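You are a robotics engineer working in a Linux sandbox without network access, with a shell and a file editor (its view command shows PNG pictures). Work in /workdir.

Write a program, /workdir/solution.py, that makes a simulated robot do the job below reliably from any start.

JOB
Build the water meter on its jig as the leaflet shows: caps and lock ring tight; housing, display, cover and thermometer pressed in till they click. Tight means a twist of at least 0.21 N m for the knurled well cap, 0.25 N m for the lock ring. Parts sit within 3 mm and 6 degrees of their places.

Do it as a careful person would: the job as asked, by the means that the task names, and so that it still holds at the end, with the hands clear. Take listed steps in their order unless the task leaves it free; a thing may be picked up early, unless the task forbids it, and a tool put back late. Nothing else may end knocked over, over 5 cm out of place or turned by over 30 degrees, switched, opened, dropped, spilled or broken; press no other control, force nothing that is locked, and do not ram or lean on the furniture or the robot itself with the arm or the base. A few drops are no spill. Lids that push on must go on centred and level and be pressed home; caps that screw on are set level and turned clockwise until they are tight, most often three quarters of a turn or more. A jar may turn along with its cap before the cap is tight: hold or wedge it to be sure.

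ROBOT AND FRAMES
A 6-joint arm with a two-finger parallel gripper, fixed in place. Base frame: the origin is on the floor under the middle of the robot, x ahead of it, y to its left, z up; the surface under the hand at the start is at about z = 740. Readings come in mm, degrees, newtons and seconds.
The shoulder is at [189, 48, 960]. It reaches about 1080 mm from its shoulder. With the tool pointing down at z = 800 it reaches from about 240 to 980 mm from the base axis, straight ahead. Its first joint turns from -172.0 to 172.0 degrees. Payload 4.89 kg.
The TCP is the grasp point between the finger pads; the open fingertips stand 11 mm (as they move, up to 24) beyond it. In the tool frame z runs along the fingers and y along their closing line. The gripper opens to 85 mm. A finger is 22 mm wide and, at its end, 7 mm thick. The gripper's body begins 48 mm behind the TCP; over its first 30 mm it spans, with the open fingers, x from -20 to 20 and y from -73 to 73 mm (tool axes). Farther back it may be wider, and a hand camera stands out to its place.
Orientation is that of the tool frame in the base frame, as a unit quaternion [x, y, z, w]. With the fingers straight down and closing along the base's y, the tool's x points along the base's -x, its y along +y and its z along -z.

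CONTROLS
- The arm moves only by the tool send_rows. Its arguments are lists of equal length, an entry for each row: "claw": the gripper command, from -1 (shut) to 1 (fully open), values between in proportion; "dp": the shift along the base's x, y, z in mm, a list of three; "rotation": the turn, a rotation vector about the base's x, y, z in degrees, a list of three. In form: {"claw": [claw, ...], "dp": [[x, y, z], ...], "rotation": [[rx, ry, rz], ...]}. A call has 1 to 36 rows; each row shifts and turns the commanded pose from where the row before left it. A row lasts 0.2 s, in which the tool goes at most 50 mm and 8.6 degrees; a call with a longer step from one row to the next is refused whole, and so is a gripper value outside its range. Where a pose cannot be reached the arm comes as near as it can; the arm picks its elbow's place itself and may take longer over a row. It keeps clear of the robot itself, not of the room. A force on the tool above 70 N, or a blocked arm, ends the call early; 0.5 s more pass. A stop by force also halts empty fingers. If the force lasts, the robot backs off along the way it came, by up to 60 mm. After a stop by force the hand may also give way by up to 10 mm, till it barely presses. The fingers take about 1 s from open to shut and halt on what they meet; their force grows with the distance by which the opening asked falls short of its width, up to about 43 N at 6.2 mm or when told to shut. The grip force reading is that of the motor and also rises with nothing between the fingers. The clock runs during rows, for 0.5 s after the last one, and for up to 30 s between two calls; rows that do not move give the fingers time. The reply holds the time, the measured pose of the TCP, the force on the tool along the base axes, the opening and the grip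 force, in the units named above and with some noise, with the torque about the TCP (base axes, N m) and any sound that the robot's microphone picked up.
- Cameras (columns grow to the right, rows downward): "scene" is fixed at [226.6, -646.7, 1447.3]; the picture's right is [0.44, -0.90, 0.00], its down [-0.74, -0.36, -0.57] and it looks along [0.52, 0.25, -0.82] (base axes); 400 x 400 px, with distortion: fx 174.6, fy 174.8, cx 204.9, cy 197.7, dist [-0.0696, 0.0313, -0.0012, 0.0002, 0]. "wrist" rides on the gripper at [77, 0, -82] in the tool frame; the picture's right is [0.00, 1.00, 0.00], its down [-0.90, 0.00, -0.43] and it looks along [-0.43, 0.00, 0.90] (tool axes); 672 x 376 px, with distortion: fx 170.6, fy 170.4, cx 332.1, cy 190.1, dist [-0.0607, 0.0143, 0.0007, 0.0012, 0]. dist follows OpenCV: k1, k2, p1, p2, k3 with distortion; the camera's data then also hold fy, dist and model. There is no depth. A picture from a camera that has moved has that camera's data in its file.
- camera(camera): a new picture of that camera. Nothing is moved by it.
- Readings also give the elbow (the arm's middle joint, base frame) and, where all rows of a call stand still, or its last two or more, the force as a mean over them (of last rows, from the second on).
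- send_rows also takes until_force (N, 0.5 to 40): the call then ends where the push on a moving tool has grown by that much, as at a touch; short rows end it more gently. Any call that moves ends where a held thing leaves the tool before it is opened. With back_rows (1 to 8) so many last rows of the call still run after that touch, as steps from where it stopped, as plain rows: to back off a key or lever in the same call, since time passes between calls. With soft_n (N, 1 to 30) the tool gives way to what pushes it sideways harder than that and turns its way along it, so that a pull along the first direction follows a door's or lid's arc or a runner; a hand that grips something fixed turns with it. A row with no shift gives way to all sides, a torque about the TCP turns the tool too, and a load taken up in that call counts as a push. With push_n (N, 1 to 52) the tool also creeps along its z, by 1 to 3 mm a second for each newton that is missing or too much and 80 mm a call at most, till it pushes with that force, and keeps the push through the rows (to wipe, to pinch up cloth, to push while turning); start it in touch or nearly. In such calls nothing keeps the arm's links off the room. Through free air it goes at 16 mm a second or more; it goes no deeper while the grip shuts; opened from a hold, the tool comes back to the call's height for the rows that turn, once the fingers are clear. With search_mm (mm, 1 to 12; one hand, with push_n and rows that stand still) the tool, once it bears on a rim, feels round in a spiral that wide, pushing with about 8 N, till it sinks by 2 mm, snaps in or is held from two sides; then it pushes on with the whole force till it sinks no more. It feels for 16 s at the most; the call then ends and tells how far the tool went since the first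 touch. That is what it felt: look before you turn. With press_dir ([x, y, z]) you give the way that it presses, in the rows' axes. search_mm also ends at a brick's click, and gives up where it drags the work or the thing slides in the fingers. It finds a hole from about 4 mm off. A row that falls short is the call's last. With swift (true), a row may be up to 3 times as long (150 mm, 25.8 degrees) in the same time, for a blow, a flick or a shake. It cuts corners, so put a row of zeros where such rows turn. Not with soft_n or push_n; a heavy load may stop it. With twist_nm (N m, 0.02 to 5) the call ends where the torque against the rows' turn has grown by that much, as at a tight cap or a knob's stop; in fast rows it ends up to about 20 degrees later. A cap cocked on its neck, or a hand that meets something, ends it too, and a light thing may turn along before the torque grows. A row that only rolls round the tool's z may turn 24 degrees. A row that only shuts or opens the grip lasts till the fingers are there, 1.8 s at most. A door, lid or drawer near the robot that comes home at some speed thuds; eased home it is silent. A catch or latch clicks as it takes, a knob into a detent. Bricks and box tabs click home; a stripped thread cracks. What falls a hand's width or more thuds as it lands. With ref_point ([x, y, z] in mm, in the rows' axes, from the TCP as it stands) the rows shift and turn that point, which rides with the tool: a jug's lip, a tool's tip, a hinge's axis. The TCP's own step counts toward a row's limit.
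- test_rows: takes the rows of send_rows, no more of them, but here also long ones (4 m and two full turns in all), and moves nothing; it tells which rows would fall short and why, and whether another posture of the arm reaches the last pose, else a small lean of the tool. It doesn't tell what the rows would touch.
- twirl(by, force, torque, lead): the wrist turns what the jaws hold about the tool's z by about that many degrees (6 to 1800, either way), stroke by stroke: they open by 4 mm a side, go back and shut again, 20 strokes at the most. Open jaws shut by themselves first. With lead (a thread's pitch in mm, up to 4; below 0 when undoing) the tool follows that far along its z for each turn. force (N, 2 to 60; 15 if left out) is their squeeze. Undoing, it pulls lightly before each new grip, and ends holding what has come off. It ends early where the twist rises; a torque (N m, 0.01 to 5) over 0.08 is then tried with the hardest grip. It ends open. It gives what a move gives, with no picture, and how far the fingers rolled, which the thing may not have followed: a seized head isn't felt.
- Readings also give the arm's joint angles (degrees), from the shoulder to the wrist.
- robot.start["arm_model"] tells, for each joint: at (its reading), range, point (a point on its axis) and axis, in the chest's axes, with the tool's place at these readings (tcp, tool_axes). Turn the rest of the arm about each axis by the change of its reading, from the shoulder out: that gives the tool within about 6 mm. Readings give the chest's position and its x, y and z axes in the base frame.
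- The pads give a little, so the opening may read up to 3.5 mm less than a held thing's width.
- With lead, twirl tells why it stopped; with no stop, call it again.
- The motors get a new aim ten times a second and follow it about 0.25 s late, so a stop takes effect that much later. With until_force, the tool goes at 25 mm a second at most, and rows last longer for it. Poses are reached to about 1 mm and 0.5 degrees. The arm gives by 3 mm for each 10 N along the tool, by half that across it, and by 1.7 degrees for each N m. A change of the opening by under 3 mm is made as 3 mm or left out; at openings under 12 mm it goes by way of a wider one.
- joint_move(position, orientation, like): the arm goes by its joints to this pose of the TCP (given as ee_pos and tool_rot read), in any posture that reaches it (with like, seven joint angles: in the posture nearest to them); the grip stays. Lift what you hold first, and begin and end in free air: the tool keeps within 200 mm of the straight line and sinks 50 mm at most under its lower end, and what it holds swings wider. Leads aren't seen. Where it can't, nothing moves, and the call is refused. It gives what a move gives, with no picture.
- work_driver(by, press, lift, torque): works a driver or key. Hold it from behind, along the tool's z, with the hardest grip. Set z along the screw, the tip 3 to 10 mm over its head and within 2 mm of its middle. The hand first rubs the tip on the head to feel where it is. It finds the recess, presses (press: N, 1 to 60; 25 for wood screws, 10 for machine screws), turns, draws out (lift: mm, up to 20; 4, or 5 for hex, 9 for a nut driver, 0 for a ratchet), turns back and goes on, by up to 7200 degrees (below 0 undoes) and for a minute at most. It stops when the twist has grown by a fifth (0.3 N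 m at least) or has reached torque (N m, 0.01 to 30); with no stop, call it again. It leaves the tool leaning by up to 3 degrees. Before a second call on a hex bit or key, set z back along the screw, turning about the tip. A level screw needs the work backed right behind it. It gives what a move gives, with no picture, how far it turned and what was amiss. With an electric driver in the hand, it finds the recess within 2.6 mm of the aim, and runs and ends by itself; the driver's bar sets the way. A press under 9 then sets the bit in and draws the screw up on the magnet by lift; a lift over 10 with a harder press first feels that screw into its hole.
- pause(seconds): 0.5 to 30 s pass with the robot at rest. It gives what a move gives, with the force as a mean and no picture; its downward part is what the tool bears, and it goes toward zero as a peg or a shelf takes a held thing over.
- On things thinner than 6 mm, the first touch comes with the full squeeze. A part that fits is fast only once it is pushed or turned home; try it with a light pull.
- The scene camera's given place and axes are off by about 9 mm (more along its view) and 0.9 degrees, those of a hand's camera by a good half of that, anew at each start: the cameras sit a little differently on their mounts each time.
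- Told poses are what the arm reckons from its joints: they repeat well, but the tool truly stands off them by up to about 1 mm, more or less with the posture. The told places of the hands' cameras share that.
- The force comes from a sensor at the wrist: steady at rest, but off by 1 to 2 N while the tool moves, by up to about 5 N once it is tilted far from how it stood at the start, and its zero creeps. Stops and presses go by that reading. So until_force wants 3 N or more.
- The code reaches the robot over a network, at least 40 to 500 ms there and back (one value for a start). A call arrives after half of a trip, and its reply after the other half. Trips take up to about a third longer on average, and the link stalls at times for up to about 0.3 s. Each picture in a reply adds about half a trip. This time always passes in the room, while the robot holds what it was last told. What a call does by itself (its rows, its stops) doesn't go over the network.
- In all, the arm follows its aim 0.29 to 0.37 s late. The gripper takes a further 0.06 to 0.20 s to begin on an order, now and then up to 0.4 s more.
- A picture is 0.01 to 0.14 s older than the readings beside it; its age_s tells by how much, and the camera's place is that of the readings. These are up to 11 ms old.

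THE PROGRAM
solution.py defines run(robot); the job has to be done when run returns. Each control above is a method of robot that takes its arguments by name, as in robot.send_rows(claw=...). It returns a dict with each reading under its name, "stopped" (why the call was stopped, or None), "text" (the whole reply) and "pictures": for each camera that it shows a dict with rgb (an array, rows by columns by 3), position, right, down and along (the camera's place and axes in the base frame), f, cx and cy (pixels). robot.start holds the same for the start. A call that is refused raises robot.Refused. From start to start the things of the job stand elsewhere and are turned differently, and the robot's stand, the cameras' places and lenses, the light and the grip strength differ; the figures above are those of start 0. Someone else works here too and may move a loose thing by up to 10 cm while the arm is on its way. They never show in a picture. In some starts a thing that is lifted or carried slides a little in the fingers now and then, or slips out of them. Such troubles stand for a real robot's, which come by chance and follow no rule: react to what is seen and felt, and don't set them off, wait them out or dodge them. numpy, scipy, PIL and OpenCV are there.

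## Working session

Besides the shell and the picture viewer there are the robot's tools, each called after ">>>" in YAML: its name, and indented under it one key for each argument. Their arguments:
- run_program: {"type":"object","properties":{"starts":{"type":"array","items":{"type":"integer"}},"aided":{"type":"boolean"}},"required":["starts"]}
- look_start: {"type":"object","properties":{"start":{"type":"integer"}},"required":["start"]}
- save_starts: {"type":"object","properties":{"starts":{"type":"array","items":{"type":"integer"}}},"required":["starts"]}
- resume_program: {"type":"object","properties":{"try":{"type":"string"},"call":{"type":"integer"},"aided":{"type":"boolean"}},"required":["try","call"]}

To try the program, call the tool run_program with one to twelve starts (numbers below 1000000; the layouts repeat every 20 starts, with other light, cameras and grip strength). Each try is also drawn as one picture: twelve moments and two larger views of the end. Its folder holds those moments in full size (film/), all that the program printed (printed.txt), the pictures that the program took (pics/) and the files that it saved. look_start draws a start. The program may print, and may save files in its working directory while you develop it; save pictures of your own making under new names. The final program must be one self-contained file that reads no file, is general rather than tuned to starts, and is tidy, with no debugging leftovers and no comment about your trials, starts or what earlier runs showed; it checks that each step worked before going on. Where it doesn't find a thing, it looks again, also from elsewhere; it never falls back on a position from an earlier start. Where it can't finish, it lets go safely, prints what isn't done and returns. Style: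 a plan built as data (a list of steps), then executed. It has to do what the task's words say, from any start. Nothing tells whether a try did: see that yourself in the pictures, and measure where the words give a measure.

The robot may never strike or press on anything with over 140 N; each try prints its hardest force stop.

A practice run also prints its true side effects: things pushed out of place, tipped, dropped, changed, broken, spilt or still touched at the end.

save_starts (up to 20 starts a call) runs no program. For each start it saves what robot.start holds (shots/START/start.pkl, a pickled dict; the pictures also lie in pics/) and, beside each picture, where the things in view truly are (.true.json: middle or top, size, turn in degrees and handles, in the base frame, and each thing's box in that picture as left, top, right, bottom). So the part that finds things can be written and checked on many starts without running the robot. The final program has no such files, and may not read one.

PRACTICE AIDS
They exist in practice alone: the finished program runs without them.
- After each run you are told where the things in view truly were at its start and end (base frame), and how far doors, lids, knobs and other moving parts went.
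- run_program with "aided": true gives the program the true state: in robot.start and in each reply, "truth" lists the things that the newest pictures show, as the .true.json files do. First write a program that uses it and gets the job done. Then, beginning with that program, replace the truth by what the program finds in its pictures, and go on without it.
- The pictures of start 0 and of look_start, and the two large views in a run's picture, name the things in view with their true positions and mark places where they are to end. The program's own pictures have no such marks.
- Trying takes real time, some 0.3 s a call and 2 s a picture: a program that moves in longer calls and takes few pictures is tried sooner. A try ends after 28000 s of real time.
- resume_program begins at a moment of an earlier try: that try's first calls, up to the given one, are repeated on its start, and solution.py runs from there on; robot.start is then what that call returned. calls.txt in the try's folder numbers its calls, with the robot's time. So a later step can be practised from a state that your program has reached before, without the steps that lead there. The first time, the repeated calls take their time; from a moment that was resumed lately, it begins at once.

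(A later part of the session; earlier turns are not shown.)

```bash
cd /workdir; ls dev dev/src; wc -l dev/src/*; cat dev/build.sh
```

```text
dev:
S.py
__pycache__
a.png
b.png
ba.py
bench_test.py
build.sh
c.png
cal.pkl
cal_20.pk
cal_40.pk
cal_60.pk
collect.py
dl.py
e1.py
e2.py
e3.py
e4.py
e5.py
e6.py
leaf0.png
leaf1.png
leaf2.png
meas.py
o1.txt
o2.txt
pics.py
rb.py
s.png
scene_0.pk
scene_1.pk
scene_11.pk
scene_12.pk
scene_13.pk
scene_14.pk
scene_15.pk
scene_17.pk
scene_19.pk
scene_3.pk
scene_4.pk
scene_5.pk
scene_7.pk
scene_8.pk
sheet.py
src
t1.py
t2.py
t3.py
t4.py
t5.py
tune.py
vt.py
w0.png
w1.png
xp.py

dev/src:
a_geometry.py
b_models.py
c_vision.py
d_scene.py
e_arm.py
  223 dev/src/a_geometry.py
   98 dev/src/b_models.py
  256 dev/src/c_vision.py
  182 dev/src/d_scene.py
   88 dev/src/e_arm.py
  847 total
cd /workdir/dev; cat src/*.py > S.py
```

```bash
cd /workdir/dev; cat src/a_geometry.py src/b_models.py
```

```text
"""Builds the water meter on its jig, step by step as the leaflet shows.

Every thing is a model of a few cylinders and boxes. The models are fitted to the edges in
the wrist camera's pictures, which gives the camera's true mount, the place of each part, how
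it lies in the fingers and whether it sits. Units are mm, degrees and newtons.
"""
from dataclasses import dataclass, field
from functools import cached_property, lru_cache
from itertools import product
from typing import NamedTuple

import cv2
import numpy as np
from scipy.ndimage import maximum_filter
from scipy.spatial.transform import Rotation

X, Y, Z = np.eye(3)
BENCH_Z = 740.0


class Trouble(Exception):
    """A step did not work out."""


# ---------------------------------------------------------------- poses and shapes

def unit(v):
    return v / (np.linalg.norm(v, axis=-1, keepdims=True) + 1e-12)


def wrap(angle, period=360):
    return (angle + period / 2) % period - period / 2


def heading(v):
    return np.degrees(np.arctan2(v[1], v[0]))


def turn(vector):
    return Rotation.from_rotvec(vector, degrees=True).as_matrix()


def turn_of(matrix):
    return Rotation.from_matrix(matrix).as_rotvec(degrees=True)


def angle_between(a, b):
    return np.degrees(np.arccos(np.clip(unit(a) @ unit(b), -1, 1)))


class Pose:
    """A place p and an orientation R; calling it maps points into the parent frame."""

    def __init__(self, p=(0, 0, 0), R=None, yaw=0):
        self.p = np.array(p, float)
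        self.R = turn(Z * yaw) if R is None else R

    def __call__(self, points):
        return np.asarray(points) @ self.R.T + self.p

    def __matmul__(self, other):
        return Pose(self(other.p), self.R @ other.R)

    def __sub__(self, shift):
        return Pose(self.p - shift, self.R)

    def __add__(self, shift):
        return Pose(self.p + shift, self.R)

    @cached_property
    def inverse(self):
        return Pose(-self.p @ self.R, self.R.T)

    @property
    def yaw(self):
        return heading(self.R[:, 0])

    @property
    def tilt(self):
        return angle_between(self.R[:, 2], Z)

    def turned(self, vector, about):
        return Pose(about + turn(vector) @ (self.p - about), turn(vector) @ self.R)


class Solid(NamedTuple):
    """An upright cylinder (half = radius) or box (half = half sides), perhaps hollow.

    Paints name the colours of its top and its side. `edges` tells which of its edges show
    well: t(op), b(ottom), s(ides) and the h(ole's rim).
    """
    half: tuple
    z: tuple
    top: str = ""
    side: str = ""
    edges: str = "tbsh"
    hole: tuple = ()
    at: tuple = (0, 0)


@lru_cache(maxsize=None)
def loop(half, step):
    """Points round a circle or rectangle, with their outward normals."""
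    if len(half) == 1:
        a = np.linspace(0, 2 * np.pi, max(12, int(2 * np.pi * half[0] / step)), endpoint=False)
        normals = np.c_[np.cos(a), np.sin(a), 0 * a]
        return normals * half[0], normals
    points, normals = [], []
    for k, sign in product((0, 1), (-1, 1)):
        for s in spaced(-half[1 - k], half[1 - k], step):
            normals.append(sign * (X, Y)[k])
            points.append(normals[-1] * half[k] + s * (Y, X)[k])
    return np.array(points), np.array(normals)


def spaced(low, high, step):
    count = max(1, round((high - low) / step))
    return low + (np.arange(count) + 0.5) * (high - low) / count


def inside(half, xy):
    if len(half) == 1:
        return np.linalg.norm(xy, axis=-1) < half[0]
    return (np.abs(xy) < half).all(-1)


def slab(start, way, low, high):
    way = np.where(np.abs(way) < 1e-9, 1e-9, way)
    a, b = (low - start) / way, (high - start) / way
    return np.minimum(a, b), np.maximum(a, b)


def passage(half, start, way):
    """Where rays enter and leave an endless upright cylinder or box."""
    if len(half) == 2:
        enter, leave = slab(start, way, -np.array(half), np.array(half))
        return enter.max(1), leave.min(1)
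    a, b = (way * way).sum(1) + 1e-12, (start * way).sum(1)
    root = np.sqrt(np.maximum(b * b - a * ((start * start).sum(1) - half[0] ** 2), 0))
    return (-b - root) / a, (-b + root) / a


def hidden(solids, points, eye):
    """Which points the solids hide from the eye."""
    way = unit(eye - points)
    result = np.zeros(len(points), bool)
    for solid in solids:
        start = points[:, :2] - solid.at
        enter, leave = passage(solid.half, start, way[:, :2])
        low, high = slab(points[:, 2], way[:, 2], *solid.z)
        enter, leave = np.maximum(np.maximum(enter, low), 0), np.minimum(leave, high)
        depth = leave - enter
        if solid.hole:
            hole_in, hole_out = passage(solid.hole, start, way[:, :2])
            depth -= np.maximum(np.minimum(leave, hole_out) - np.maximum(enter, hole_in), 0)
        result |= depth > 0.3
    return result


def outline(solids, eye, step):
    """Points on the edges that the eye sees, with the edges' directions."""
    points, ways = [], []
    for solid in solids:
        middle = np.array([*solid.at, 0])
        for key, half, z in (("t", solid.half, solid.z[1]), ("b", solid.half, solid.z[0]),
                             ("h", solid.hole, solid.z[1])):
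            if half and key in solid.edges:
                rim, normals = loop(half, step)
                points.append(rim + middle + Z * z)
                ways.append(normals[:, (1, 0, 2)] * (-1, 1, 0))
        if "s" not in solid.edges:
            continue
        if len(solid.half) == 2:
            feet = np.array(list(product((-1, 1), (-1, 1), (0,)))) * (*solid.half, 0)
        else:
            to_eye = (eye - middle)[:2]
            spread = np.arccos(min(1, solid.half[0] / (np.linalg.norm(to_eye) + 1e-9)))
            a = np.arctan2(to_eye[1], to_eye[0]) + np.array([-spread, spread])
            feet = np.c_[np.cos(a), np.sin(a), 0 * a] * solid.half[0]
        steep = np.linalg.norm(unit(eye - middle)[:2])
        if steep > 0.2:
            for z in spaced(*solid.z, step / steep):
                points.append(feet + middle + Z * z)
                ways.append(np.tile(Z, (len(feet), 1)))
    points, ways = np.vstack(points), np.vstack(ways)
    seen = ~hidden(solids, points, eye)
    return points[seen], ways[seen]


@lru_cache(maxsize=None)
def skin(solids, step):
    """Points on the tops and sides of solids, with their normals and paints."""
    points, normals, paints = [], [], []
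    for solid in solids:
        middle = np.array([*solid.at, 0])
        rim, outward = loop(solid.half, step)
        for z in spaced(*solid.z, step):
            points.append(rim + middle + Z * z)
            normals.append(outward)
            paints += [solid.side] * len(rim)
        inner = solid.hole[0] if solid.hole else 0
        for inset in spaced(0, min(solid.half) - min(solid.hole or (inner,)), step):
            ring = loop(tuple(h - inset for h in solid.half), step)[0]
            points.append(ring + middle + Z * solid.z[1])
            normals.append(np.tile(Z, (len(ring), 1)))
            paints += [solid.top] * len(ring)
    return np.vstack(points), np.vstack(normals), np.array(paints)


def distance(solids, points):
    """How far each point lies outside the solids (negative within)."""
    result = np.full(points.shape[:-1], np.inf)
    for solid in solids:
        xy = points[..., :2] - solid.at
        if len(solid.half) == 1:
            sideways = np.linalg.norm(xy, axis=-1, keepdims=True) - solid.half[0]
        else:
            sideways = np.abs(xy) - solid.half
        upward = np.abs(points[..., 2:] - np.mean(solid.z)) - (solid.z[1] - solid.z[0]) / 2
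        gap = np.concatenate([sideways, upward], -1)
        result = np.minimum(result, np.linalg.norm(np.maximum(gap, 0), axis=-1) + np.minimum(gap.max(-1), 0))
    return result


# ---------------------------------------------------------------- the things

@dataclass(frozen=True)
class Kind:
    """A kind of thing: its solids (origin under its middle), the first being its telltale top."""
    name: str
    solids: tuple
    period: int = 0             # turn after which it looks the same; 0 for a round thing
    stand: float = 0            # height of the stand that its tray has for it
    topples: tuple = ((0, 90, 0), (180, 0, 0))      # turns into the other ways in which it can rest

    @cached_property
    def height(self):
        return max(s.z[1] for s in self.solids)

    @cached_property
    def radius(self):
        return max(np.linalg.norm(s.half) + np.linalg.norm(s.at) for s in self.solids)


def both(solid):
    return solid, solid._replace(at=tuple(-np.array(solid.at)))


JIG = Kind("meter body jig", (
    Solid((104.3, 49.5), (0, 13.8), "light", edges="t"),
    Solid((24.3,), (14, 62.3), "brass", "brass", "th", (21,)),
    *both(Solid((11,), (40, 52), edges="h", hole=(8.3,), at=(56, 0))),
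    Solid((7.9,), (40, 56.2), edges="th", hole=(3.8,), at=(81, 0)),
    *both(Solid((4.7, 19.7), (14, 44.3), edges="t", at=(33, 0))),
    *both(Solid((13, 13), (14, 42), "brass", "brass", "", at=(56, 0))),
    *both(Solid((35, 12), (18, 40), "brass", edges="", at=(68, 0))),
), 360)
WHITE_TRAY = Kind("head parts tray", (
    Solid((135, 130), (0, 11), edges="t", hole=(132, 127)),
    Solid((132, 127), (0, 4), "light", edges="")), 180)
DARK_TRAY = Kind("wet parts tray", (
    Solid((135, 130), (0, 11), edges="t", hole=(132, 127)),
    Solid((132, 127), (0, 4), "dark", edges="")), 180)
HOLDER = Kind("thermometer holder", (Solid((7,), (0, 13), "grey", "grey", hole=(3.5,)),), topples=())
LEAFLET = Kind("leaflet", (Solid((212, 150), (-3, 0), "light", edges="t", at=(0, 150)),), 360)
LEAFLET_LEAN = 63

STRAINER = Kind("mesh strainer", (Solid((7.5,), (0, 37.5), "grey", "dark", "ts"),))
CARTRIDGE = Kind("non-return cartridge", (
    Solid((7.4,), (26.5, 37.7), "blue", "blue"), Solid((7.4,), (0, 26.5), "", "grey", "bs")))
CAP = Kind("knurled well cap", (Solid((15.1,), (0, 22.4), "brass", "brass"),))
CHAMBER = Kind("measuring chamber", (Solid((19.4,), (0, 38), "light", "grey", hole=(16.3,)),))
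IMPELLER = Kind("impeller", (
    Solid((5.9,), (0, 44.3), "orange", "orange", "ts"), Solid((3.5,), (44.3, 53.5), "orange", "orange", "ts"),
    Solid((15,), (0, 20), edges="")))
SEAL = Kind("bowl seal", (Solid((24.9,), (0, 5), "green", "green", hole=(20,)),), stand=10, topples=())
MAGNET = Kind("drive magnet", (Solid((9,), (0, 9), "dark", "dark", hole=(4.6,)),), topples=((0, 90, 0),))
BELL = Kind("sealing bell", (
    Solid((13.3,), (12.5, 30.5), "grey", "grey", "tbs"), Solid((22,), (5, 12.5), "grey", "grey", "ts"),
    Solid((25,), (0, 5), "grey", "grey")))
LOCK_RING = Kind("lock ring", (Solid((29.3,), (0, 24), "brass", "brass", hole=(22.5,)),))
SHIELD = Kind("shield ring", (Solid((16.7,), (0, 12.3), "grey", "grey", hole=(14.5,)),), topples=((0, 90, 0),))
HOUSING = Kind("head housing", (
    Solid((29, 39), (0, 16.2), "blue", "blue", hole=(26.5, 36.5)),
    Solid((26.5, 36.5), (0, 4), edges="h", hole=(17.5,)),
    *both(Solid((9.6,), (4, 15.5), "blue", edges="th", hole=(7.75,), at=(0, 27.5))),
    *both(Solid((3.3,), (4, 31), "", "blue", "s", at=(21.5, 0))),
    *both(Solid((1.8,), (31, 38), edges="", at=(21.5, 0)))), 180, topples=((90, 0, 0), (0, 90, 0)))
CELL = Kind("lithium cell", (
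    Solid((7,), (21, 24), "purple", "purple", "ts"), Solid((7,), (16.4, 21), "", "grey", "bs"),
    Solid((7,), (0, 16.4), "", "purple", "bs")))
BOARD = Kind("meter circuit board", (
    Solid((25.4, 34), (0, 2), "red", "red", "t"),
    Solid((16, 8.7), (2, 11), "dark", "dark", hole=(13.5, 5.9))), 180, 14, ())
DISPLAY = Kind("display block", (
    Solid((22, 15), (9, 17), "pale", "grey"), Solid((13, 5.5), (0, 9), edges=""),
    Solid((18.8, 11), (17, 17.01), edges="t")), 180,
    topples=((37, 0, 0), (90, 0, 0), (180, 0, 0)))
COVER = Kind("head cover", (
    Solid((29, 39), (0, 40), "dark", "dark", "tbs"), Solid((19.7, 12.8), (40, 40.1), edges="t")), 180,
    topples=((90, 0, 0), (0, 90, 0)))
THERMOMETER = Kind("plug-in thermometer", (
    Solid((7,), (18.8, 37.5), "yellow", "yellow"), Solid((7,), (16, 18.8), "", "dark", "bs"),
    Solid((7,), (12.5, 16), "", "yellow", "bs"), Solid((2.7,), (0, 12.5), "", "grey", "s")))


def tip_depth(width):
    """How far the fingertips stand beyond the TCP; the linkage swings them out as they shut."""
    return 24.5 - 57 + np.sqrt(57 ** 2 - (width / 2 - 5.5) ** 2)


def hand_solids(width):
    """The gripper and its camera in the tool frame, whose z runs along the fingers."""
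    tip, gap = tip_depth(width), width / 2
    return (*both(Solid((11, 3.75), (tip - 38, tip), at=(0, gap + 3.75))),
            *both(Solid((11, 7), (tip - 38, tip - 17), at=(0, gap + 7))),
            *both(Solid((19, 15), (tip - 75, tip - 38), at=(0, gap + 14))),
            Solid((20, gap + 31), (-80, -48)),
            Solid((45,), (-230, -70)),
            Solid((22, 45), (-110, -72), at=(77, 0)))
```

```bash
cd /workdir/dev; cat src/c_vision.py
```

```text
# ---------------------------------------------------------------- pictures

# Colour names as ranges of hue (degrees), saturation and brightness.
PAINTS = {
    "brass": ((15, 60), (0.2, 1), (0.1, 1)), "orange": ((0, 28), (0.55, 1), (0.25, 1)),
    "red": ((-25, 12), (0.3, 1), (0.2, 1)), "yellow": ((38, 68), (0.45, 1), (0.3, 1)),
    "green": ((105, 165), (0.3, 1), (0.15, 1)), "blue": ((208, 242), (0.55, 1), (0.15, 1)),
    "purple": ((255, 320), (0.2, 1), (0.15, 1)), "pale": ((0, 360), (0, 0.3), (0.5, 1)),
    "light": ((0, 360), (0, 0.25), (0.4, 1)), "grey": ((0, 360), (0, 0.33), (0.15, 1)),
    "dark": ((0, 360), (0, 1), (0, 0.4)), "mat": ((190, 230), (0.27, 1), (0.15, 1)),
}


class Slack(NamedTuple):
    """How far a fit may plausibly shift and turn a pose, along its frame's axes."""
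    shift: tuple
    turn: tuple
    axes: np.ndarray = np.eye(3)


STANDING = Slack((5, 5, 0), (0, 0, 10))
LOOSE = Slack((5, 5, 3), (15, 15, 15))


class Camera:
    """The correction to a camera's told pose, shared by all its pictures."""

    def __init__(self):
        self.mount = Pose()


class View:
    """One picture, with the hand's pose and opening if the fingers show in it."""

    def __init__(self, picture, camera, hand=None, width=85):
        axes = np.array([picture["right"], picture["down"], picture["along"]], float).T
        self.told = Pose(picture["position"], Rotation.from_matrix(axes).as_matrix())
        self.focal = np.array([picture["f"], picture.get("fy", picture["f"])])
        self.centre = np.array([picture["cx"], picture["cy"]])
        self.dist = picture.get("dist", np.zeros(5))
        self.camera, self.hand, self.width = camera, hand, width
        self.rgb = cv2.GaussianBlur(np.asarray(picture["rgb"], np.float32) / 255, (0, 0), 0.6)
        self.paints = {}

    @property
    def pose(self):
        return self.told @ self.camera.mount

    def project(self, points):
        q = self.pose.inverse(points)
        xy = q[..., :2] / np.maximum(q[..., 2:], 1e-3)
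        x, y = xy[..., 0], xy[..., 1]
        r2 = x * x + y * y
        k1, k2, p1, p2, k3 = self.dist
        radial = 1 + r2 * (k1 + r2 * (k2 + r2 * k3))
        bent = np.stack([x * radial + 2 * p1 * x * y + p2 * (r2 + 2 * x * x),
                         y * radial + 2 * p2 * x * y + p1 * (r2 + 2 * y * y)], -1)
        return np.where(r2[..., None] < 6, bent * self.focal + self.centre, -99)

    def sample(self, image, pixels, how=cv2.INTER_LINEAR):
        pixels = np.asarray(pixels, np.float32)
        if pixels.ndim == 2:
            return self.sample(image, pixels[:, None], how)[:, 0]
        return cv2.remap(image, pixels, None, how)

    @cached_property
    def clear(self):
        """One where the picture shows the room, zero on the hand and along the border."""
        mask = np.zeros(self.rgb.shape[:2], np.uint8)
        mask[3:-3, 3:-3] = 1
        for solid in hand_solids(self.width)[:-2] if self.hand else ():
            pixels = self.project(self.hand(skin((solid,), 4)[0]))
            if (pixels[:, 0] > -99).any():
                hull = cv2.convexHull(pixels[pixels[:, 0] > -99].astype(np.int32))
                cv2.fillPoly(mask, [hull], 0)
                cv2.polylines(mask, [hull], True, 0, 6)
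        return mask.astype(np.float32)

    @cached_property
    def grain(self):
        """The usual difference between neighbouring pixels."""
        return 0.004 + np.median(np.linalg.norm(np.diff(self.rgb[:200], axis=1), axis=2))

    def shows(self, points):
        return self.sample(self.clear, self.project(points)) > 0.99

    def paint(self, name):
        """For each pixel, how well (0 to 1) it has the named colour."""
        if name not in self.paints:
            hue, saturation, value = cv2.split(cv2.cvtColor(self.rgb, cv2.COLOR_RGB2HSV))
            hues, saturations, values = PAINTS[name]
            misses = [(np.abs(wrap(hue - np.mean(hues))) - (hues[1] - hues[0]) / 2) / 10,
                      (saturations[0] - saturation) / 0.1, (saturation - saturations[1]) / 0.1,
                      (values[0] - value) / 0.1, (value - values[1]) / 0.1]
            self.paints[name] = np.clip(1 - np.max(misses, 0), 0, 1).astype(np.float32)
        return self.paints[name]

    def edges(self, kind, pose, span, cover=()):
        """Looks up to `span` pixels to both sides of the model's edges for the picture's.

        Gives the edge points, each one's movement in the picture per mm, the offset of the edge
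        found, and how distinct that is. `cover` lists (solids, pose) that may be in front.
        """
        eye = pose.inverse(self.pose.p)
        step = max(np.linalg.norm(eye) / 90, kind.radius / 25)
        points, ways = outline(kind.solids, eye, round(step * 2) / 2)
        points, ways = pose(points), ways @ pose.R.T
        seen = self.shows(points) if len(points) else np.zeros(0, bool)
        for solids, place in cover:
            seen &= ~hidden(solids, place.inverse(points), place.inverse(self.pose.p))
        points, ways = points[seen], ways[seen]
        if not len(points):
            return points, points, np.zeros(0), np.zeros(0)
        pixels = self.project(points)
        slopes = self.project(points[:, None] + 0.1 * np.eye(3)) - pixels[:, None]
        along = unit(np.einsum("nk,nkj->nj", ways, slopes))
        across = along[:, ::-1] * (-1, 1)
        stops = np.arange(-span - 1, span + 1.01, 0.5)
        lines = pixels[:, None] + stops[:, None] * across[:, None]
        left, middle, right = (self.sample(self.rgb, lines + s * along[:, None], cv2.INTER_CUBIC)
                               for s in (-1, 0, 1))
        profile = (left + 2 * middle + right) / 4
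        rise = np.linalg.norm(profile[:, 2:] - profile[:, :-2], axis=2)
        drift = np.linalg.norm(right - left, axis=2)[:, 2:-2] / 2
        before, peak, after = rise[:, :-2], rise[:, 1:-1], rise[:, 2:]
        offsets = stops[2:-2] + 0.25 * (before - after) / np.minimum(before - 2 * peak + after, -1e-9)
        quality = np.maximum(peak ** 2 - drift ** 2, 0) / (peak ** 2 + drift ** 2 + (2.5 * self.grain) ** 2)
        quality *= (peak >= before) & (peak >= after)
        merit = quality * peak ** 0.3 * np.exp(-0.5 * (stops[2:-2] / span) ** 2)
        best = np.arange(len(points)), merit.argmax(1)
        return (points, 10 * np.einsum("nkj,nj->nk", slopes, across),
                np.clip(offsets[best], -span - 1, span + 1), quality[best])

    def colour_match(self, kind, pose, cover=()):
        """For the model's painted points in sight, how well the picture has their colour."""
        points, normals, paints = skin(kind.solids, max(2, round(kind.radius / 6)))
        eye = pose.inverse(self.pose.p)
        facing = (unit(eye - points) * normals).sum(1)
        seen = (paints != "") & (facing > 0.25) & ~hidden(kind.solids, points + 0.2 * normals, eye)
        points = pose(points)
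        seen &= self.shows(points)
        for solids, place in cover:
            seen &= ~hidden(solids, place.inverse(points), place.inverse(self.pose.p))
        return np.concatenate([self.sample(self.paint(name), self.project(points[seen & (paints == name)]))
                               for name in set(paints[seen])] + [np.zeros(0)])


# ---------------------------------------------------------------- fitting models

def robust_solve(jacobian, offsets, quality, sigma, drift, softness):
    """The step that best meets the offsets, given a prior that `drift` is within `sigma`."""
    prior = 1 / np.maximum(sigma, 1e-4) ** 2
    step = np.zeros(len(prior))
    for _ in range(5):
        weight = 3 * quality / (1 + ((offsets - jacobian @ step) / softness) ** 2)
        step = np.linalg.solve((jacobian.T * weight) @ jacobian + np.diag(prior),
                               jacobian.T @ (weight * offsets) - prior * drift)
    return step


def twist_rows(points, slopes, about, axes):
    return np.c_[slopes @ axes, np.radians(np.cross(points - about, slopes)) @ axes]


def fit(kind, pose, views, slack, spans=(3, 2, 1.5, 1), cover=()):
    """Moves a pose until the model's edges lie on those of the pictures."""
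    drift = np.zeros(6)
    for span in spans:
        points, slopes, offsets, quality = map(
            np.concatenate, zip(*(view.edges(kind, pose, span, cover) for view in views)))
        middle = pose(Z * kind.height / 2)
        step = robust_solve(twist_rows(points, slopes, middle, slack.axes), offsets, quality,
                            np.r_[slack.shift, slack.turn], drift, span / 3)
        pose = pose.turned(slack.axes @ step[3:], middle) + slack.axes @ step[:3]
        drift += step
    return pose


def match(kind, pose, views, cover=()):
    """How well (0 to 1) the pictures bear out this pose, by edges and by colours."""
    _, _, offsets, quality = map(np.concatenate, zip(*(v.edges(kind, pose, 1.5, cover) for v in views)))
    colours = np.concatenate([view.colour_match(kind, pose, cover) for view in views])
    if len(offsets) < 10 or len(colours) < 3:
        return 0.0
    return float(np.mean(quality * np.exp(-0.5 * (offsets / 0.7) ** 2)) * colours.mean())


def calibrate(camera, things, views, spans):
    """Fits the camera's mount together with the poses of (kind, pose) pairs, which it returns."""
    kinds, poses = [list(column) for column in zip(*things)]
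    sigma = np.r_[8, 8, 8, 0.8, 0.8, 0.8, np.tile((9, 9, 1, 0, 0, 9), len(kinds))]
    drift = np.r_[camera.mount.p, turn_of(camera.mount.R), np.zeros(6 * len(kinds))]
    for span in spans:
        rows = []
        for (k, kind), view in product(enumerate(kinds), views):
            points, slopes, offsets, quality = view.edges(kind, poses[k], span)
            jacobian = np.zeros((len(points), len(sigma)))
            jacobian[:, :6] = -twist_rows(points, slopes, view.pose.p, view.pose.R)
            jacobian[:, 6 * k + 6:6 * k + 12] = twist_rows(points, slopes, poses[k].p, np.eye(3))
            rows.append((jacobian, offsets, quality))
        step = robust_solve(*map(np.concatenate, zip(*rows)), sigma, drift, span / 3)
        drift += step
        camera.mount = camera.mount @ Pose(step[:3], turn(step[3:6]))
        poses = [pose.turned(s[3:], pose.p) + s[:3] for pose, s in zip(poses, step[6:].reshape(-1, 6))]
    return poses


def level_grid(frame, half, step):
    xs, ys = (np.arange(-h, h + step / 2, step) for h in half)
    return frame(np.dstack([*np.meshgrid(xs, ys), np.zeros((len(ys), len(xs)))]))


def face_kernels(solid, yaw, step):
    """Correlation kernels for a solid's top: its rim's directions (doubled angles) and its face."""
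    reach = int(np.linalg.norm(solid.half) / step) + 2
    xy = level_grid(Pose(yaw=-yaw), (reach * step,) * 2, step)[..., :2]
    face = inside(solid.half, xy) & ~(inside(solid.hole, xy) if solid.hole else False)
    rim = np.zeros(face.shape, complex)
    for half in filter(None, (solid.half, solid.hole if "h" in solid.edges else ())):
        points, normals = (a @ turn(Z * yaw).T for a in loop(half, step / 2))
        columns, rows = np.round(points[:, :2] / step + reach).astype(int).T
        np.add.at(rim, (rows, columns), (normals[:, 0] + 1j * normals[:, 1]) ** 2)
    rim /= np.abs(rim).sum()
    return [k.astype(np.float32) for k in (rim.real, rim.imag, face / face.sum())]


def propose(solid, views, frame, half, yaws, count, step=1.5):
    """The likeliest poses, within `half` of a level frame, for a solid's top to be seen at."""
    grid = level_grid(frame + Z * solid.z[1], half, step)
    grid = grid[:len(grid) // 6 * 6, :grid.shape[1] // 6 * 6]
    layers, total = np.zeros((3, *grid.shape[:2]), np.float32), 1e-9
    coarse = cv2.resize(grid, None, fx=1 / 6, fy=1 / 6)
    for view in views:
        pixels, to_eye = view.project(coarse), view.pose.p - coarse
        weight = (100 * unit(to_eye)[..., 2] / np.linalg.norm(to_eye, axis=2)) ** 3
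        weight *= cv2.erode(1.0 * (pixels[..., 0] != -99), np.ones((3, 3)))
        pixels, weight = (cv2.resize(a.astype(np.float32), None, fx=6, fy=6) for a in (pixels, weight))
        weight *= cv2.erode(view.sample(view.clear, pixels), np.ones((3, 3)))
        flat = view.sample(view.rgb, pixels)
        gx, gy = (cv2.Sobel(flat, cv2.CV_32F, *d) / 8 for d in ((1, 0), (0, 1)))
        xx, yy, xy = (cv2.transform(a, np.ones((1, 3))) for a in (gx * gx, gy * gy, gx * gy))
        power = xx + yy + float(2 * view.grain) ** 2
        layers += weight * np.array([(xx - yy) / power, 2 * xy / power, view.sample(view.paint(solid.top), pixels)])
        total += weight
    layers /= total
    scores = []
    for yaw in yaws:
        a, b, colour = (cv2.filter2D(layer, -1, kernel, borderType=cv2.BORDER_CONSTANT)
                        for layer, kernel in zip(layers, face_kernels(solid, yaw, step)))
        scores.append(colour * (0.2 + a + b))
    best, which = np.max(scores, 0), np.argmax(scores, 0)
    peaks = np.argwhere((best == maximum_filter(best, 7)) & (best > 0.05))
    peaks = peaks[np.argsort(-best[tuple(peaks.T)])[:count]]
    return [Pose(grid[i, j] - Z * solid.z[1], yaw=frame.yaw + yaws[which[i, j]]) for i, j in peaks]
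```

```bash
cd /workdir/dev; cat src/d_scene.py src/e_arm.py
```

```text
# ---------------------------------------------------------------- the scene

SURE, FAIR = 0.5, 0.22      # matches that settle where a thing is, and that do if nothing is better


@dataclass(eq=False)
class Thing:
    kind: Kind
    pose: Pose = None       # None while it is lost or in the hand

    @property
    def middle(self):
        return self.pose(Z * self.kind.height / 2)

    def points(self, step):
        return self.pose(skin(self.kind.solids, step)[0])


class Relief:
    """The heights of things over the bench, on a millimetre grid round the jig."""
    HALF = np.array([700, 500])

    def __init__(self, frame, things):
        self.frame, self.widened = frame, {}
        self.heights = np.full(2 * self.HALF + 1, BENCH_Z, np.float32)
        for thing in things:
            points = thing.points(1.2)
            np.maximum.at(self.heights, self.cells(points), points[:, 2])

    def cells(self, points):
        xy = np.clip(self.frame.inverse(points)[..., :2], -self.HALF, self.HALF) + self.HALF
        return tuple(np.moveaxis(np.round(xy).astype(int), -1, 0))

    def at(self, points, margin=1):
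        """The greatest height within `margin` of each point."""
        if margin not in self.widened:
            disc = cv2.getStructuringElement(cv2.MORPH_ELLIPSE, (2 * margin + 1,) * 2)
            self.widened[margin] = cv2.dilate(self.heights, disc)
        return self.widened[margin][self.cells(points)]

    def gap(self, points, margin):
        """How far the points could sink before one came within `margin` of a thing's side."""
        return np.min(points[:, 2] - self.at(points, margin))


def nearest_views(views, point, count=4):
    showing = [view for view in views if view.shows(point[None])[0]]
    return sorted(showing, key=lambda view: np.linalg.norm(view.pose.p - point))[:count]


def best_fit(kind, seeds, views, slack=STANDING):
    fits = [fit(kind, seed, views, slack) for seed in seeds]
    return max(((match(kind, pose, views), pose) for pose in fits), key=lambda pair: pair[0], default=(0, None))


def find_bench(views):
    """A level frame in the middle of the blue mat, with y pointing away from the robot."""
    grid = level_grid(Pose((600, -200, BENCH_Z)), (900, 1100), 5)
    mat = np.any([view.sample(view.paint("mat") * view.clear, view.project(grid)) > 0.9 for view in views], 0)
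    mat = cv2.morphologyEx(mat.astype(np.uint8), cv2.MORPH_OPEN, np.ones((3, 3)))
    count, labels, stats, _ = cv2.connectedComponentsWithStats(cv2.dilate(mat, np.ones((5, 5))))
    if count < 2:
        raise Trouble("the bench is not in sight")
    points = grid[(labels == 1 + stats[1:, cv2.CC_STAT_AREA].argmax()) & (mat > 0)]
    middle, (length, depth), yaw = cv2.minAreaRect(points[:, :2].astype(np.float32))
    bench = Pose((*middle, BENCH_Z), yaw=yaw + 90 * (length < depth))
    return bench if bench.R[:2, 1] @ middle > 0 else bench @ Pose(yaw=180)


def find_jig(views, bench):
    seeds = propose(JIG.solids[0], views, bench, (260, 260), np.arange(-24, 25, 4), 5, 3)
    return best_fit(JIG, seeds, views, Slack((9, 9, 0), (0, 0, 5)))


class Scene:
    """What is known to be on the bench."""
    AREA = (520, 260)

    def __init__(self, jig):
        self.jig = Thing(JIG, jig)
        self.trays, self.fixtures, self.parts = [], [], []

    @property
    def frame(self):
        return Pose((*self.jig.pose.p[:2], BENCH_Z), self.jig.pose.R)

    @property
    def things(self):
        return [thing for thing in (self.jig, *self.trays, *self.fixtures, *self.parts) if thing.pose]

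    def relief(self, without=None):
        return Relief(self.frame, [thing for thing in self.things if thing is not without])

    def ground(self, point):
        on_tray = any(inside(tray.kind.solids[0].half, tray.pose.inverse(point)[:2]) for tray in self.trays)
        return BENCH_Z + on_tray * WHITE_TRAY.solids[1].z[1]

    def cover(self, point, without=None):
        """The things near a point, which may hide something there."""
        return [(thing.kind.solids, thing.pose) for thing in (self.jig, *self.parts) if thing.pose
                and thing is not without and np.linalg.norm(thing.middle - point) < thing.kind.radius + 70]

    def find_furniture(self, views):
        for kind, side in ((WHITE_TRAY, 1), (DARK_TRAY, -1)):
            top = kind.solids[0]._replace(top=kind.solids[1].top, hole=())
            seeds = propose(top, views, self.frame @ Pose((300 * side, -60, 0)), (270, 230),
                            np.arange(-30, 31, 2), 3, 3)
            score, pose = best_fit(kind, seeds, views)
            if score < FAIR / 2:
                raise Trouble(f"the {kind.name} is not in sight")
            self.trays.append(Thing(kind, pose))
        length = LEAFLET.solids[0].half[0]
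        seeds = propose(Solid((length, 20), (0, 0), "light"), views, self.frame @ Pose((0, 130, 0)),
                        (450, 80), np.arange(-10, 11, 1), 3, 3)
        seeds = [seed @ Pose((0, -20, 0), turn(X * LEAFLET_LEAN)) for seed in seeds]
        self.fixtures.append(Thing(LEAFLET, best_fit(LEAFLET, seeds, views, Slack((20, 9, 0), (0, 0, 3)))[1]))

    def is_free(self, kind, pose):
        """Whether a thing could be there without cutting into a known one."""
        points = pose(skin(kind.solids, 3)[0])
        return all(np.mean(distance(solids, place.inverse(points)) < -1.5) < 0.03
                   for solids, place in self.cover(pose.p) + [
                       (thing.kind.solids, thing.pose) for thing in self.fixtures if thing.pose])

    def judged(self, kind, pose, views, slack):
        """A pose fitted to the pictures nearest to it, with its match."""
        views = nearest_views(views, pose(Z * kind.height / 2))
        if not views:
            return 0, pose
        cover = self.cover(pose.p)
        pose = fit(kind, pose, views, slack, cover=cover)
        return match(kind, pose, views, cover) * min(1, 0.6 + 0.2 * len(views)), pose

    def upright_finds(self, kind, views, frame, half):
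        for stand in {0, kind.stand}:
            for seed in propose(kind.solids[0], views, frame + Z * (stand or 3), half,
                                np.arange(0, kind.period or 1, 5), 6):
                seed.p[2] = BENCH_Z + stand if stand else self.ground(seed.p)
                score, pose = self.judged(kind, seed, views, STANDING)
                yield score, pose
                if kind.period and score > FAIR / 2:
                    score, pose = self.judged(kind, pose, views, LOOSE)
                    if pose.tilt > 3:
                        yield 0.92 * score, pose

    def toppled_finds(self, kind, views, frame, half):
        for topple in kind.topples:
            resting = Pose(R=turn(topple))
            resting.p[2] = -resting(skin(kind.solids, 1.2)[0])[:, 2].min()
            points = resting(skin(kind.solids[:1], 1.2)[0])
            low, high = points.min(0), points.max(0)
            middle, is_round = (low + high) / 2, topple[0] == 180 and not kind.period
            shadow = Solid(tuple((high - low)[:2 - is_round] / 2), (0, middle[2]), kind.solids[0].side)
            for seed in propose(shadow, views, frame + 3 * Z, half, np.arange(0, 1 if is_round else 180, 10), 5):
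                seed.p[2] = self.ground(seed.p)
                for yaw in (0, 180)[:2 - is_round]:
                    _, pose = self.judged(kind, seed @ Pose(yaw=yaw) @ (resting - middle * (1, 1, 0)), views, STANDING)
                    score, pose = self.judged(kind, pose, views, Slack((3, 3, 1.5), (5, 5, 8)))
                    yield 0.9 * score, pose

    def assign(self, finds, least):
        for score, kind, pose in sorted(finds, key=lambda find: -find[0]):
            lost = [thing for thing in self.parts if thing.kind is kind and not thing.pose]
            if lost and score > least and self.is_free(kind, pose):
                lost[0].pose = pose

    def lost_kinds(self):
        return list(dict.fromkeys(thing.kind for thing in self.parts if not thing.pose))

    def find_parts(self, views, frame=None, half=AREA):
        """Looks for the parts whose places are unknown: first standing, then lying."""
        frame = frame or self.frame @ Pose((0, -60, 0))
        finds = [(score, kind, pose) for kind in self.lost_kinds()
                 for score, pose in self.upright_finds(kind, views, frame, half)]
        self.assign(finds, SURE)
        if self.lost_kinds():
            finds += [(score, kind, pose) for kind in self.lost_kinds()
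                      for score, pose in self.toppled_finds(kind, views, frame, half)]
            self.assign(finds, FAIR)
        return finds


# ---------------------------------------------------------------- the arm

FINGERS_DOWN = np.diag([-1.0, 1.0, -1.0])
TOLD_MOUNT = Pose((77, 0, -82), turn(Y * -25.47) @ turn(Z * 90))


def pointing(yaw, tilt=0):
    """A hand orientation: yaw 0 has the camera on the -x side, and a positive tilt lowers it."""
    return turn(Z * yaw) @ turn(Y * -tilt) @ FINGERS_DOWN


def yaw_and_lean(R):
    """Splits a hand orientation into a turn about the vertical and a lean that follows it."""
    axis = np.cross(-Z, R[:, 2])
    lean = unit(axis) * angle_between(-Z, R[:, 2])
    return heading((turn(-lean) @ R @ FINGERS_DOWN)[:, 0]), lean


class Arm:
    """Moves the hand and keeps the newest readings."""

    def __init__(self, robot):
        self.robot = robot
        self.wrist_camera = Camera()
        self.take(robot.start)

    def take(self, reading):
        """Notes the readings of a call that chose its own aim and opening."""
        self.note(reading)
        self.aim, self.opening = self.pose, self.width
        return reading

    def note(self, reading):
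        self.reading = reading
        self.pose = Pose(reading["ee_pos"], Rotation.from_quat(reading["tool_rot"]).as_matrix())
        self.width = reading["width"]

    def path(self, start, goal, step):
        """Poses from start to goal, turning the way that keeps the last joint within its range."""
        (yaw, lean), (last_yaw, last_lean) = yaw_and_lean(start.R), yaw_and_lean(goal.R)
        joints = self.reading["joint angles"]
        near = joints[0] - joints[6] if start is self.aim else -45
        yaw = near + wrap(yaw - near)
        last_yaw = -45 + wrap(last_yaw + 45) if abs(wrap(last_yaw - yaw)) > 15 else yaw + wrap(last_yaw - yaw)
        swing = abs(last_yaw - yaw) + np.linalg.norm(last_lean - lean)
        count = int(np.ceil(max(np.linalg.norm(goal.p - start.p) / step, swing / 8, 1)))
        return [Pose(start.p + s * (goal.p - start.p),
                     turn(lean + s * (last_lean - lean)) @ pointing(yaw + s * (last_yaw - yaw)))
                for s in np.arange(1, count + 1) / count]

    def send(self, poses, **options):
        """Runs through the poses, a row each. Tells whether something stopped it early."""
        for first in range(0, len(poses), 36):
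            chain = [self.aim, *poses[first:first + 36]]
            self.note(self.robot.send_rows(
                claw=[float(np.clip(self.opening / 42.5 - 1, -1, 1))] * (len(chain) - 1),
                dp=[(b.p - a.p).tolist() for a, b in zip(chain, chain[1:])],
                rotation=[turn_of(b.R @ a.R.T).tolist() for a, b in zip(chain, chain[1:])], **options))
            self.aim = chain[-1]
            if self.reading["stopped"] or "out of reach" in self.reading["text"]:
                self.aim = self.pose
                return True
        return False

    def move(self, *goals, step=40):
        poses = []
        for goal in goals:
            poses += self.path(poses[-1] if poses else self.aim, goal, step)
        if self.send(poses + poses[-1:]):
            raise Trouble(f"the arm did not get there ({self.reading['stopped'] or 'out of reach'})")
        miss = self.pose.p - self.aim.p
        share = 0.6 if np.linalg.norm(miss) < 1.2 else 1
        self.aim = self.aim.turned(0.5 * turn_of(self.pose.R @ self.aim.R.T), self.aim.p) + share * miss

    def feel(self, shift, force, step=2):
        """Moves until it touches something with that force. Tells whether it did."""
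        return self.send(self.path(self.aim, self.aim + shift, step), until_force=force)

    def grip(self, opening):
        self.opening = opening
        self.send([self.aim] * 3)

    def look(self):
        view = View(self.robot.camera(camera="wrist")["pictures"]["wrist"], self.wrist_camera, width=self.width)
        view.hand = view.told @ TOLD_MOUNT.inverse
        return view
```

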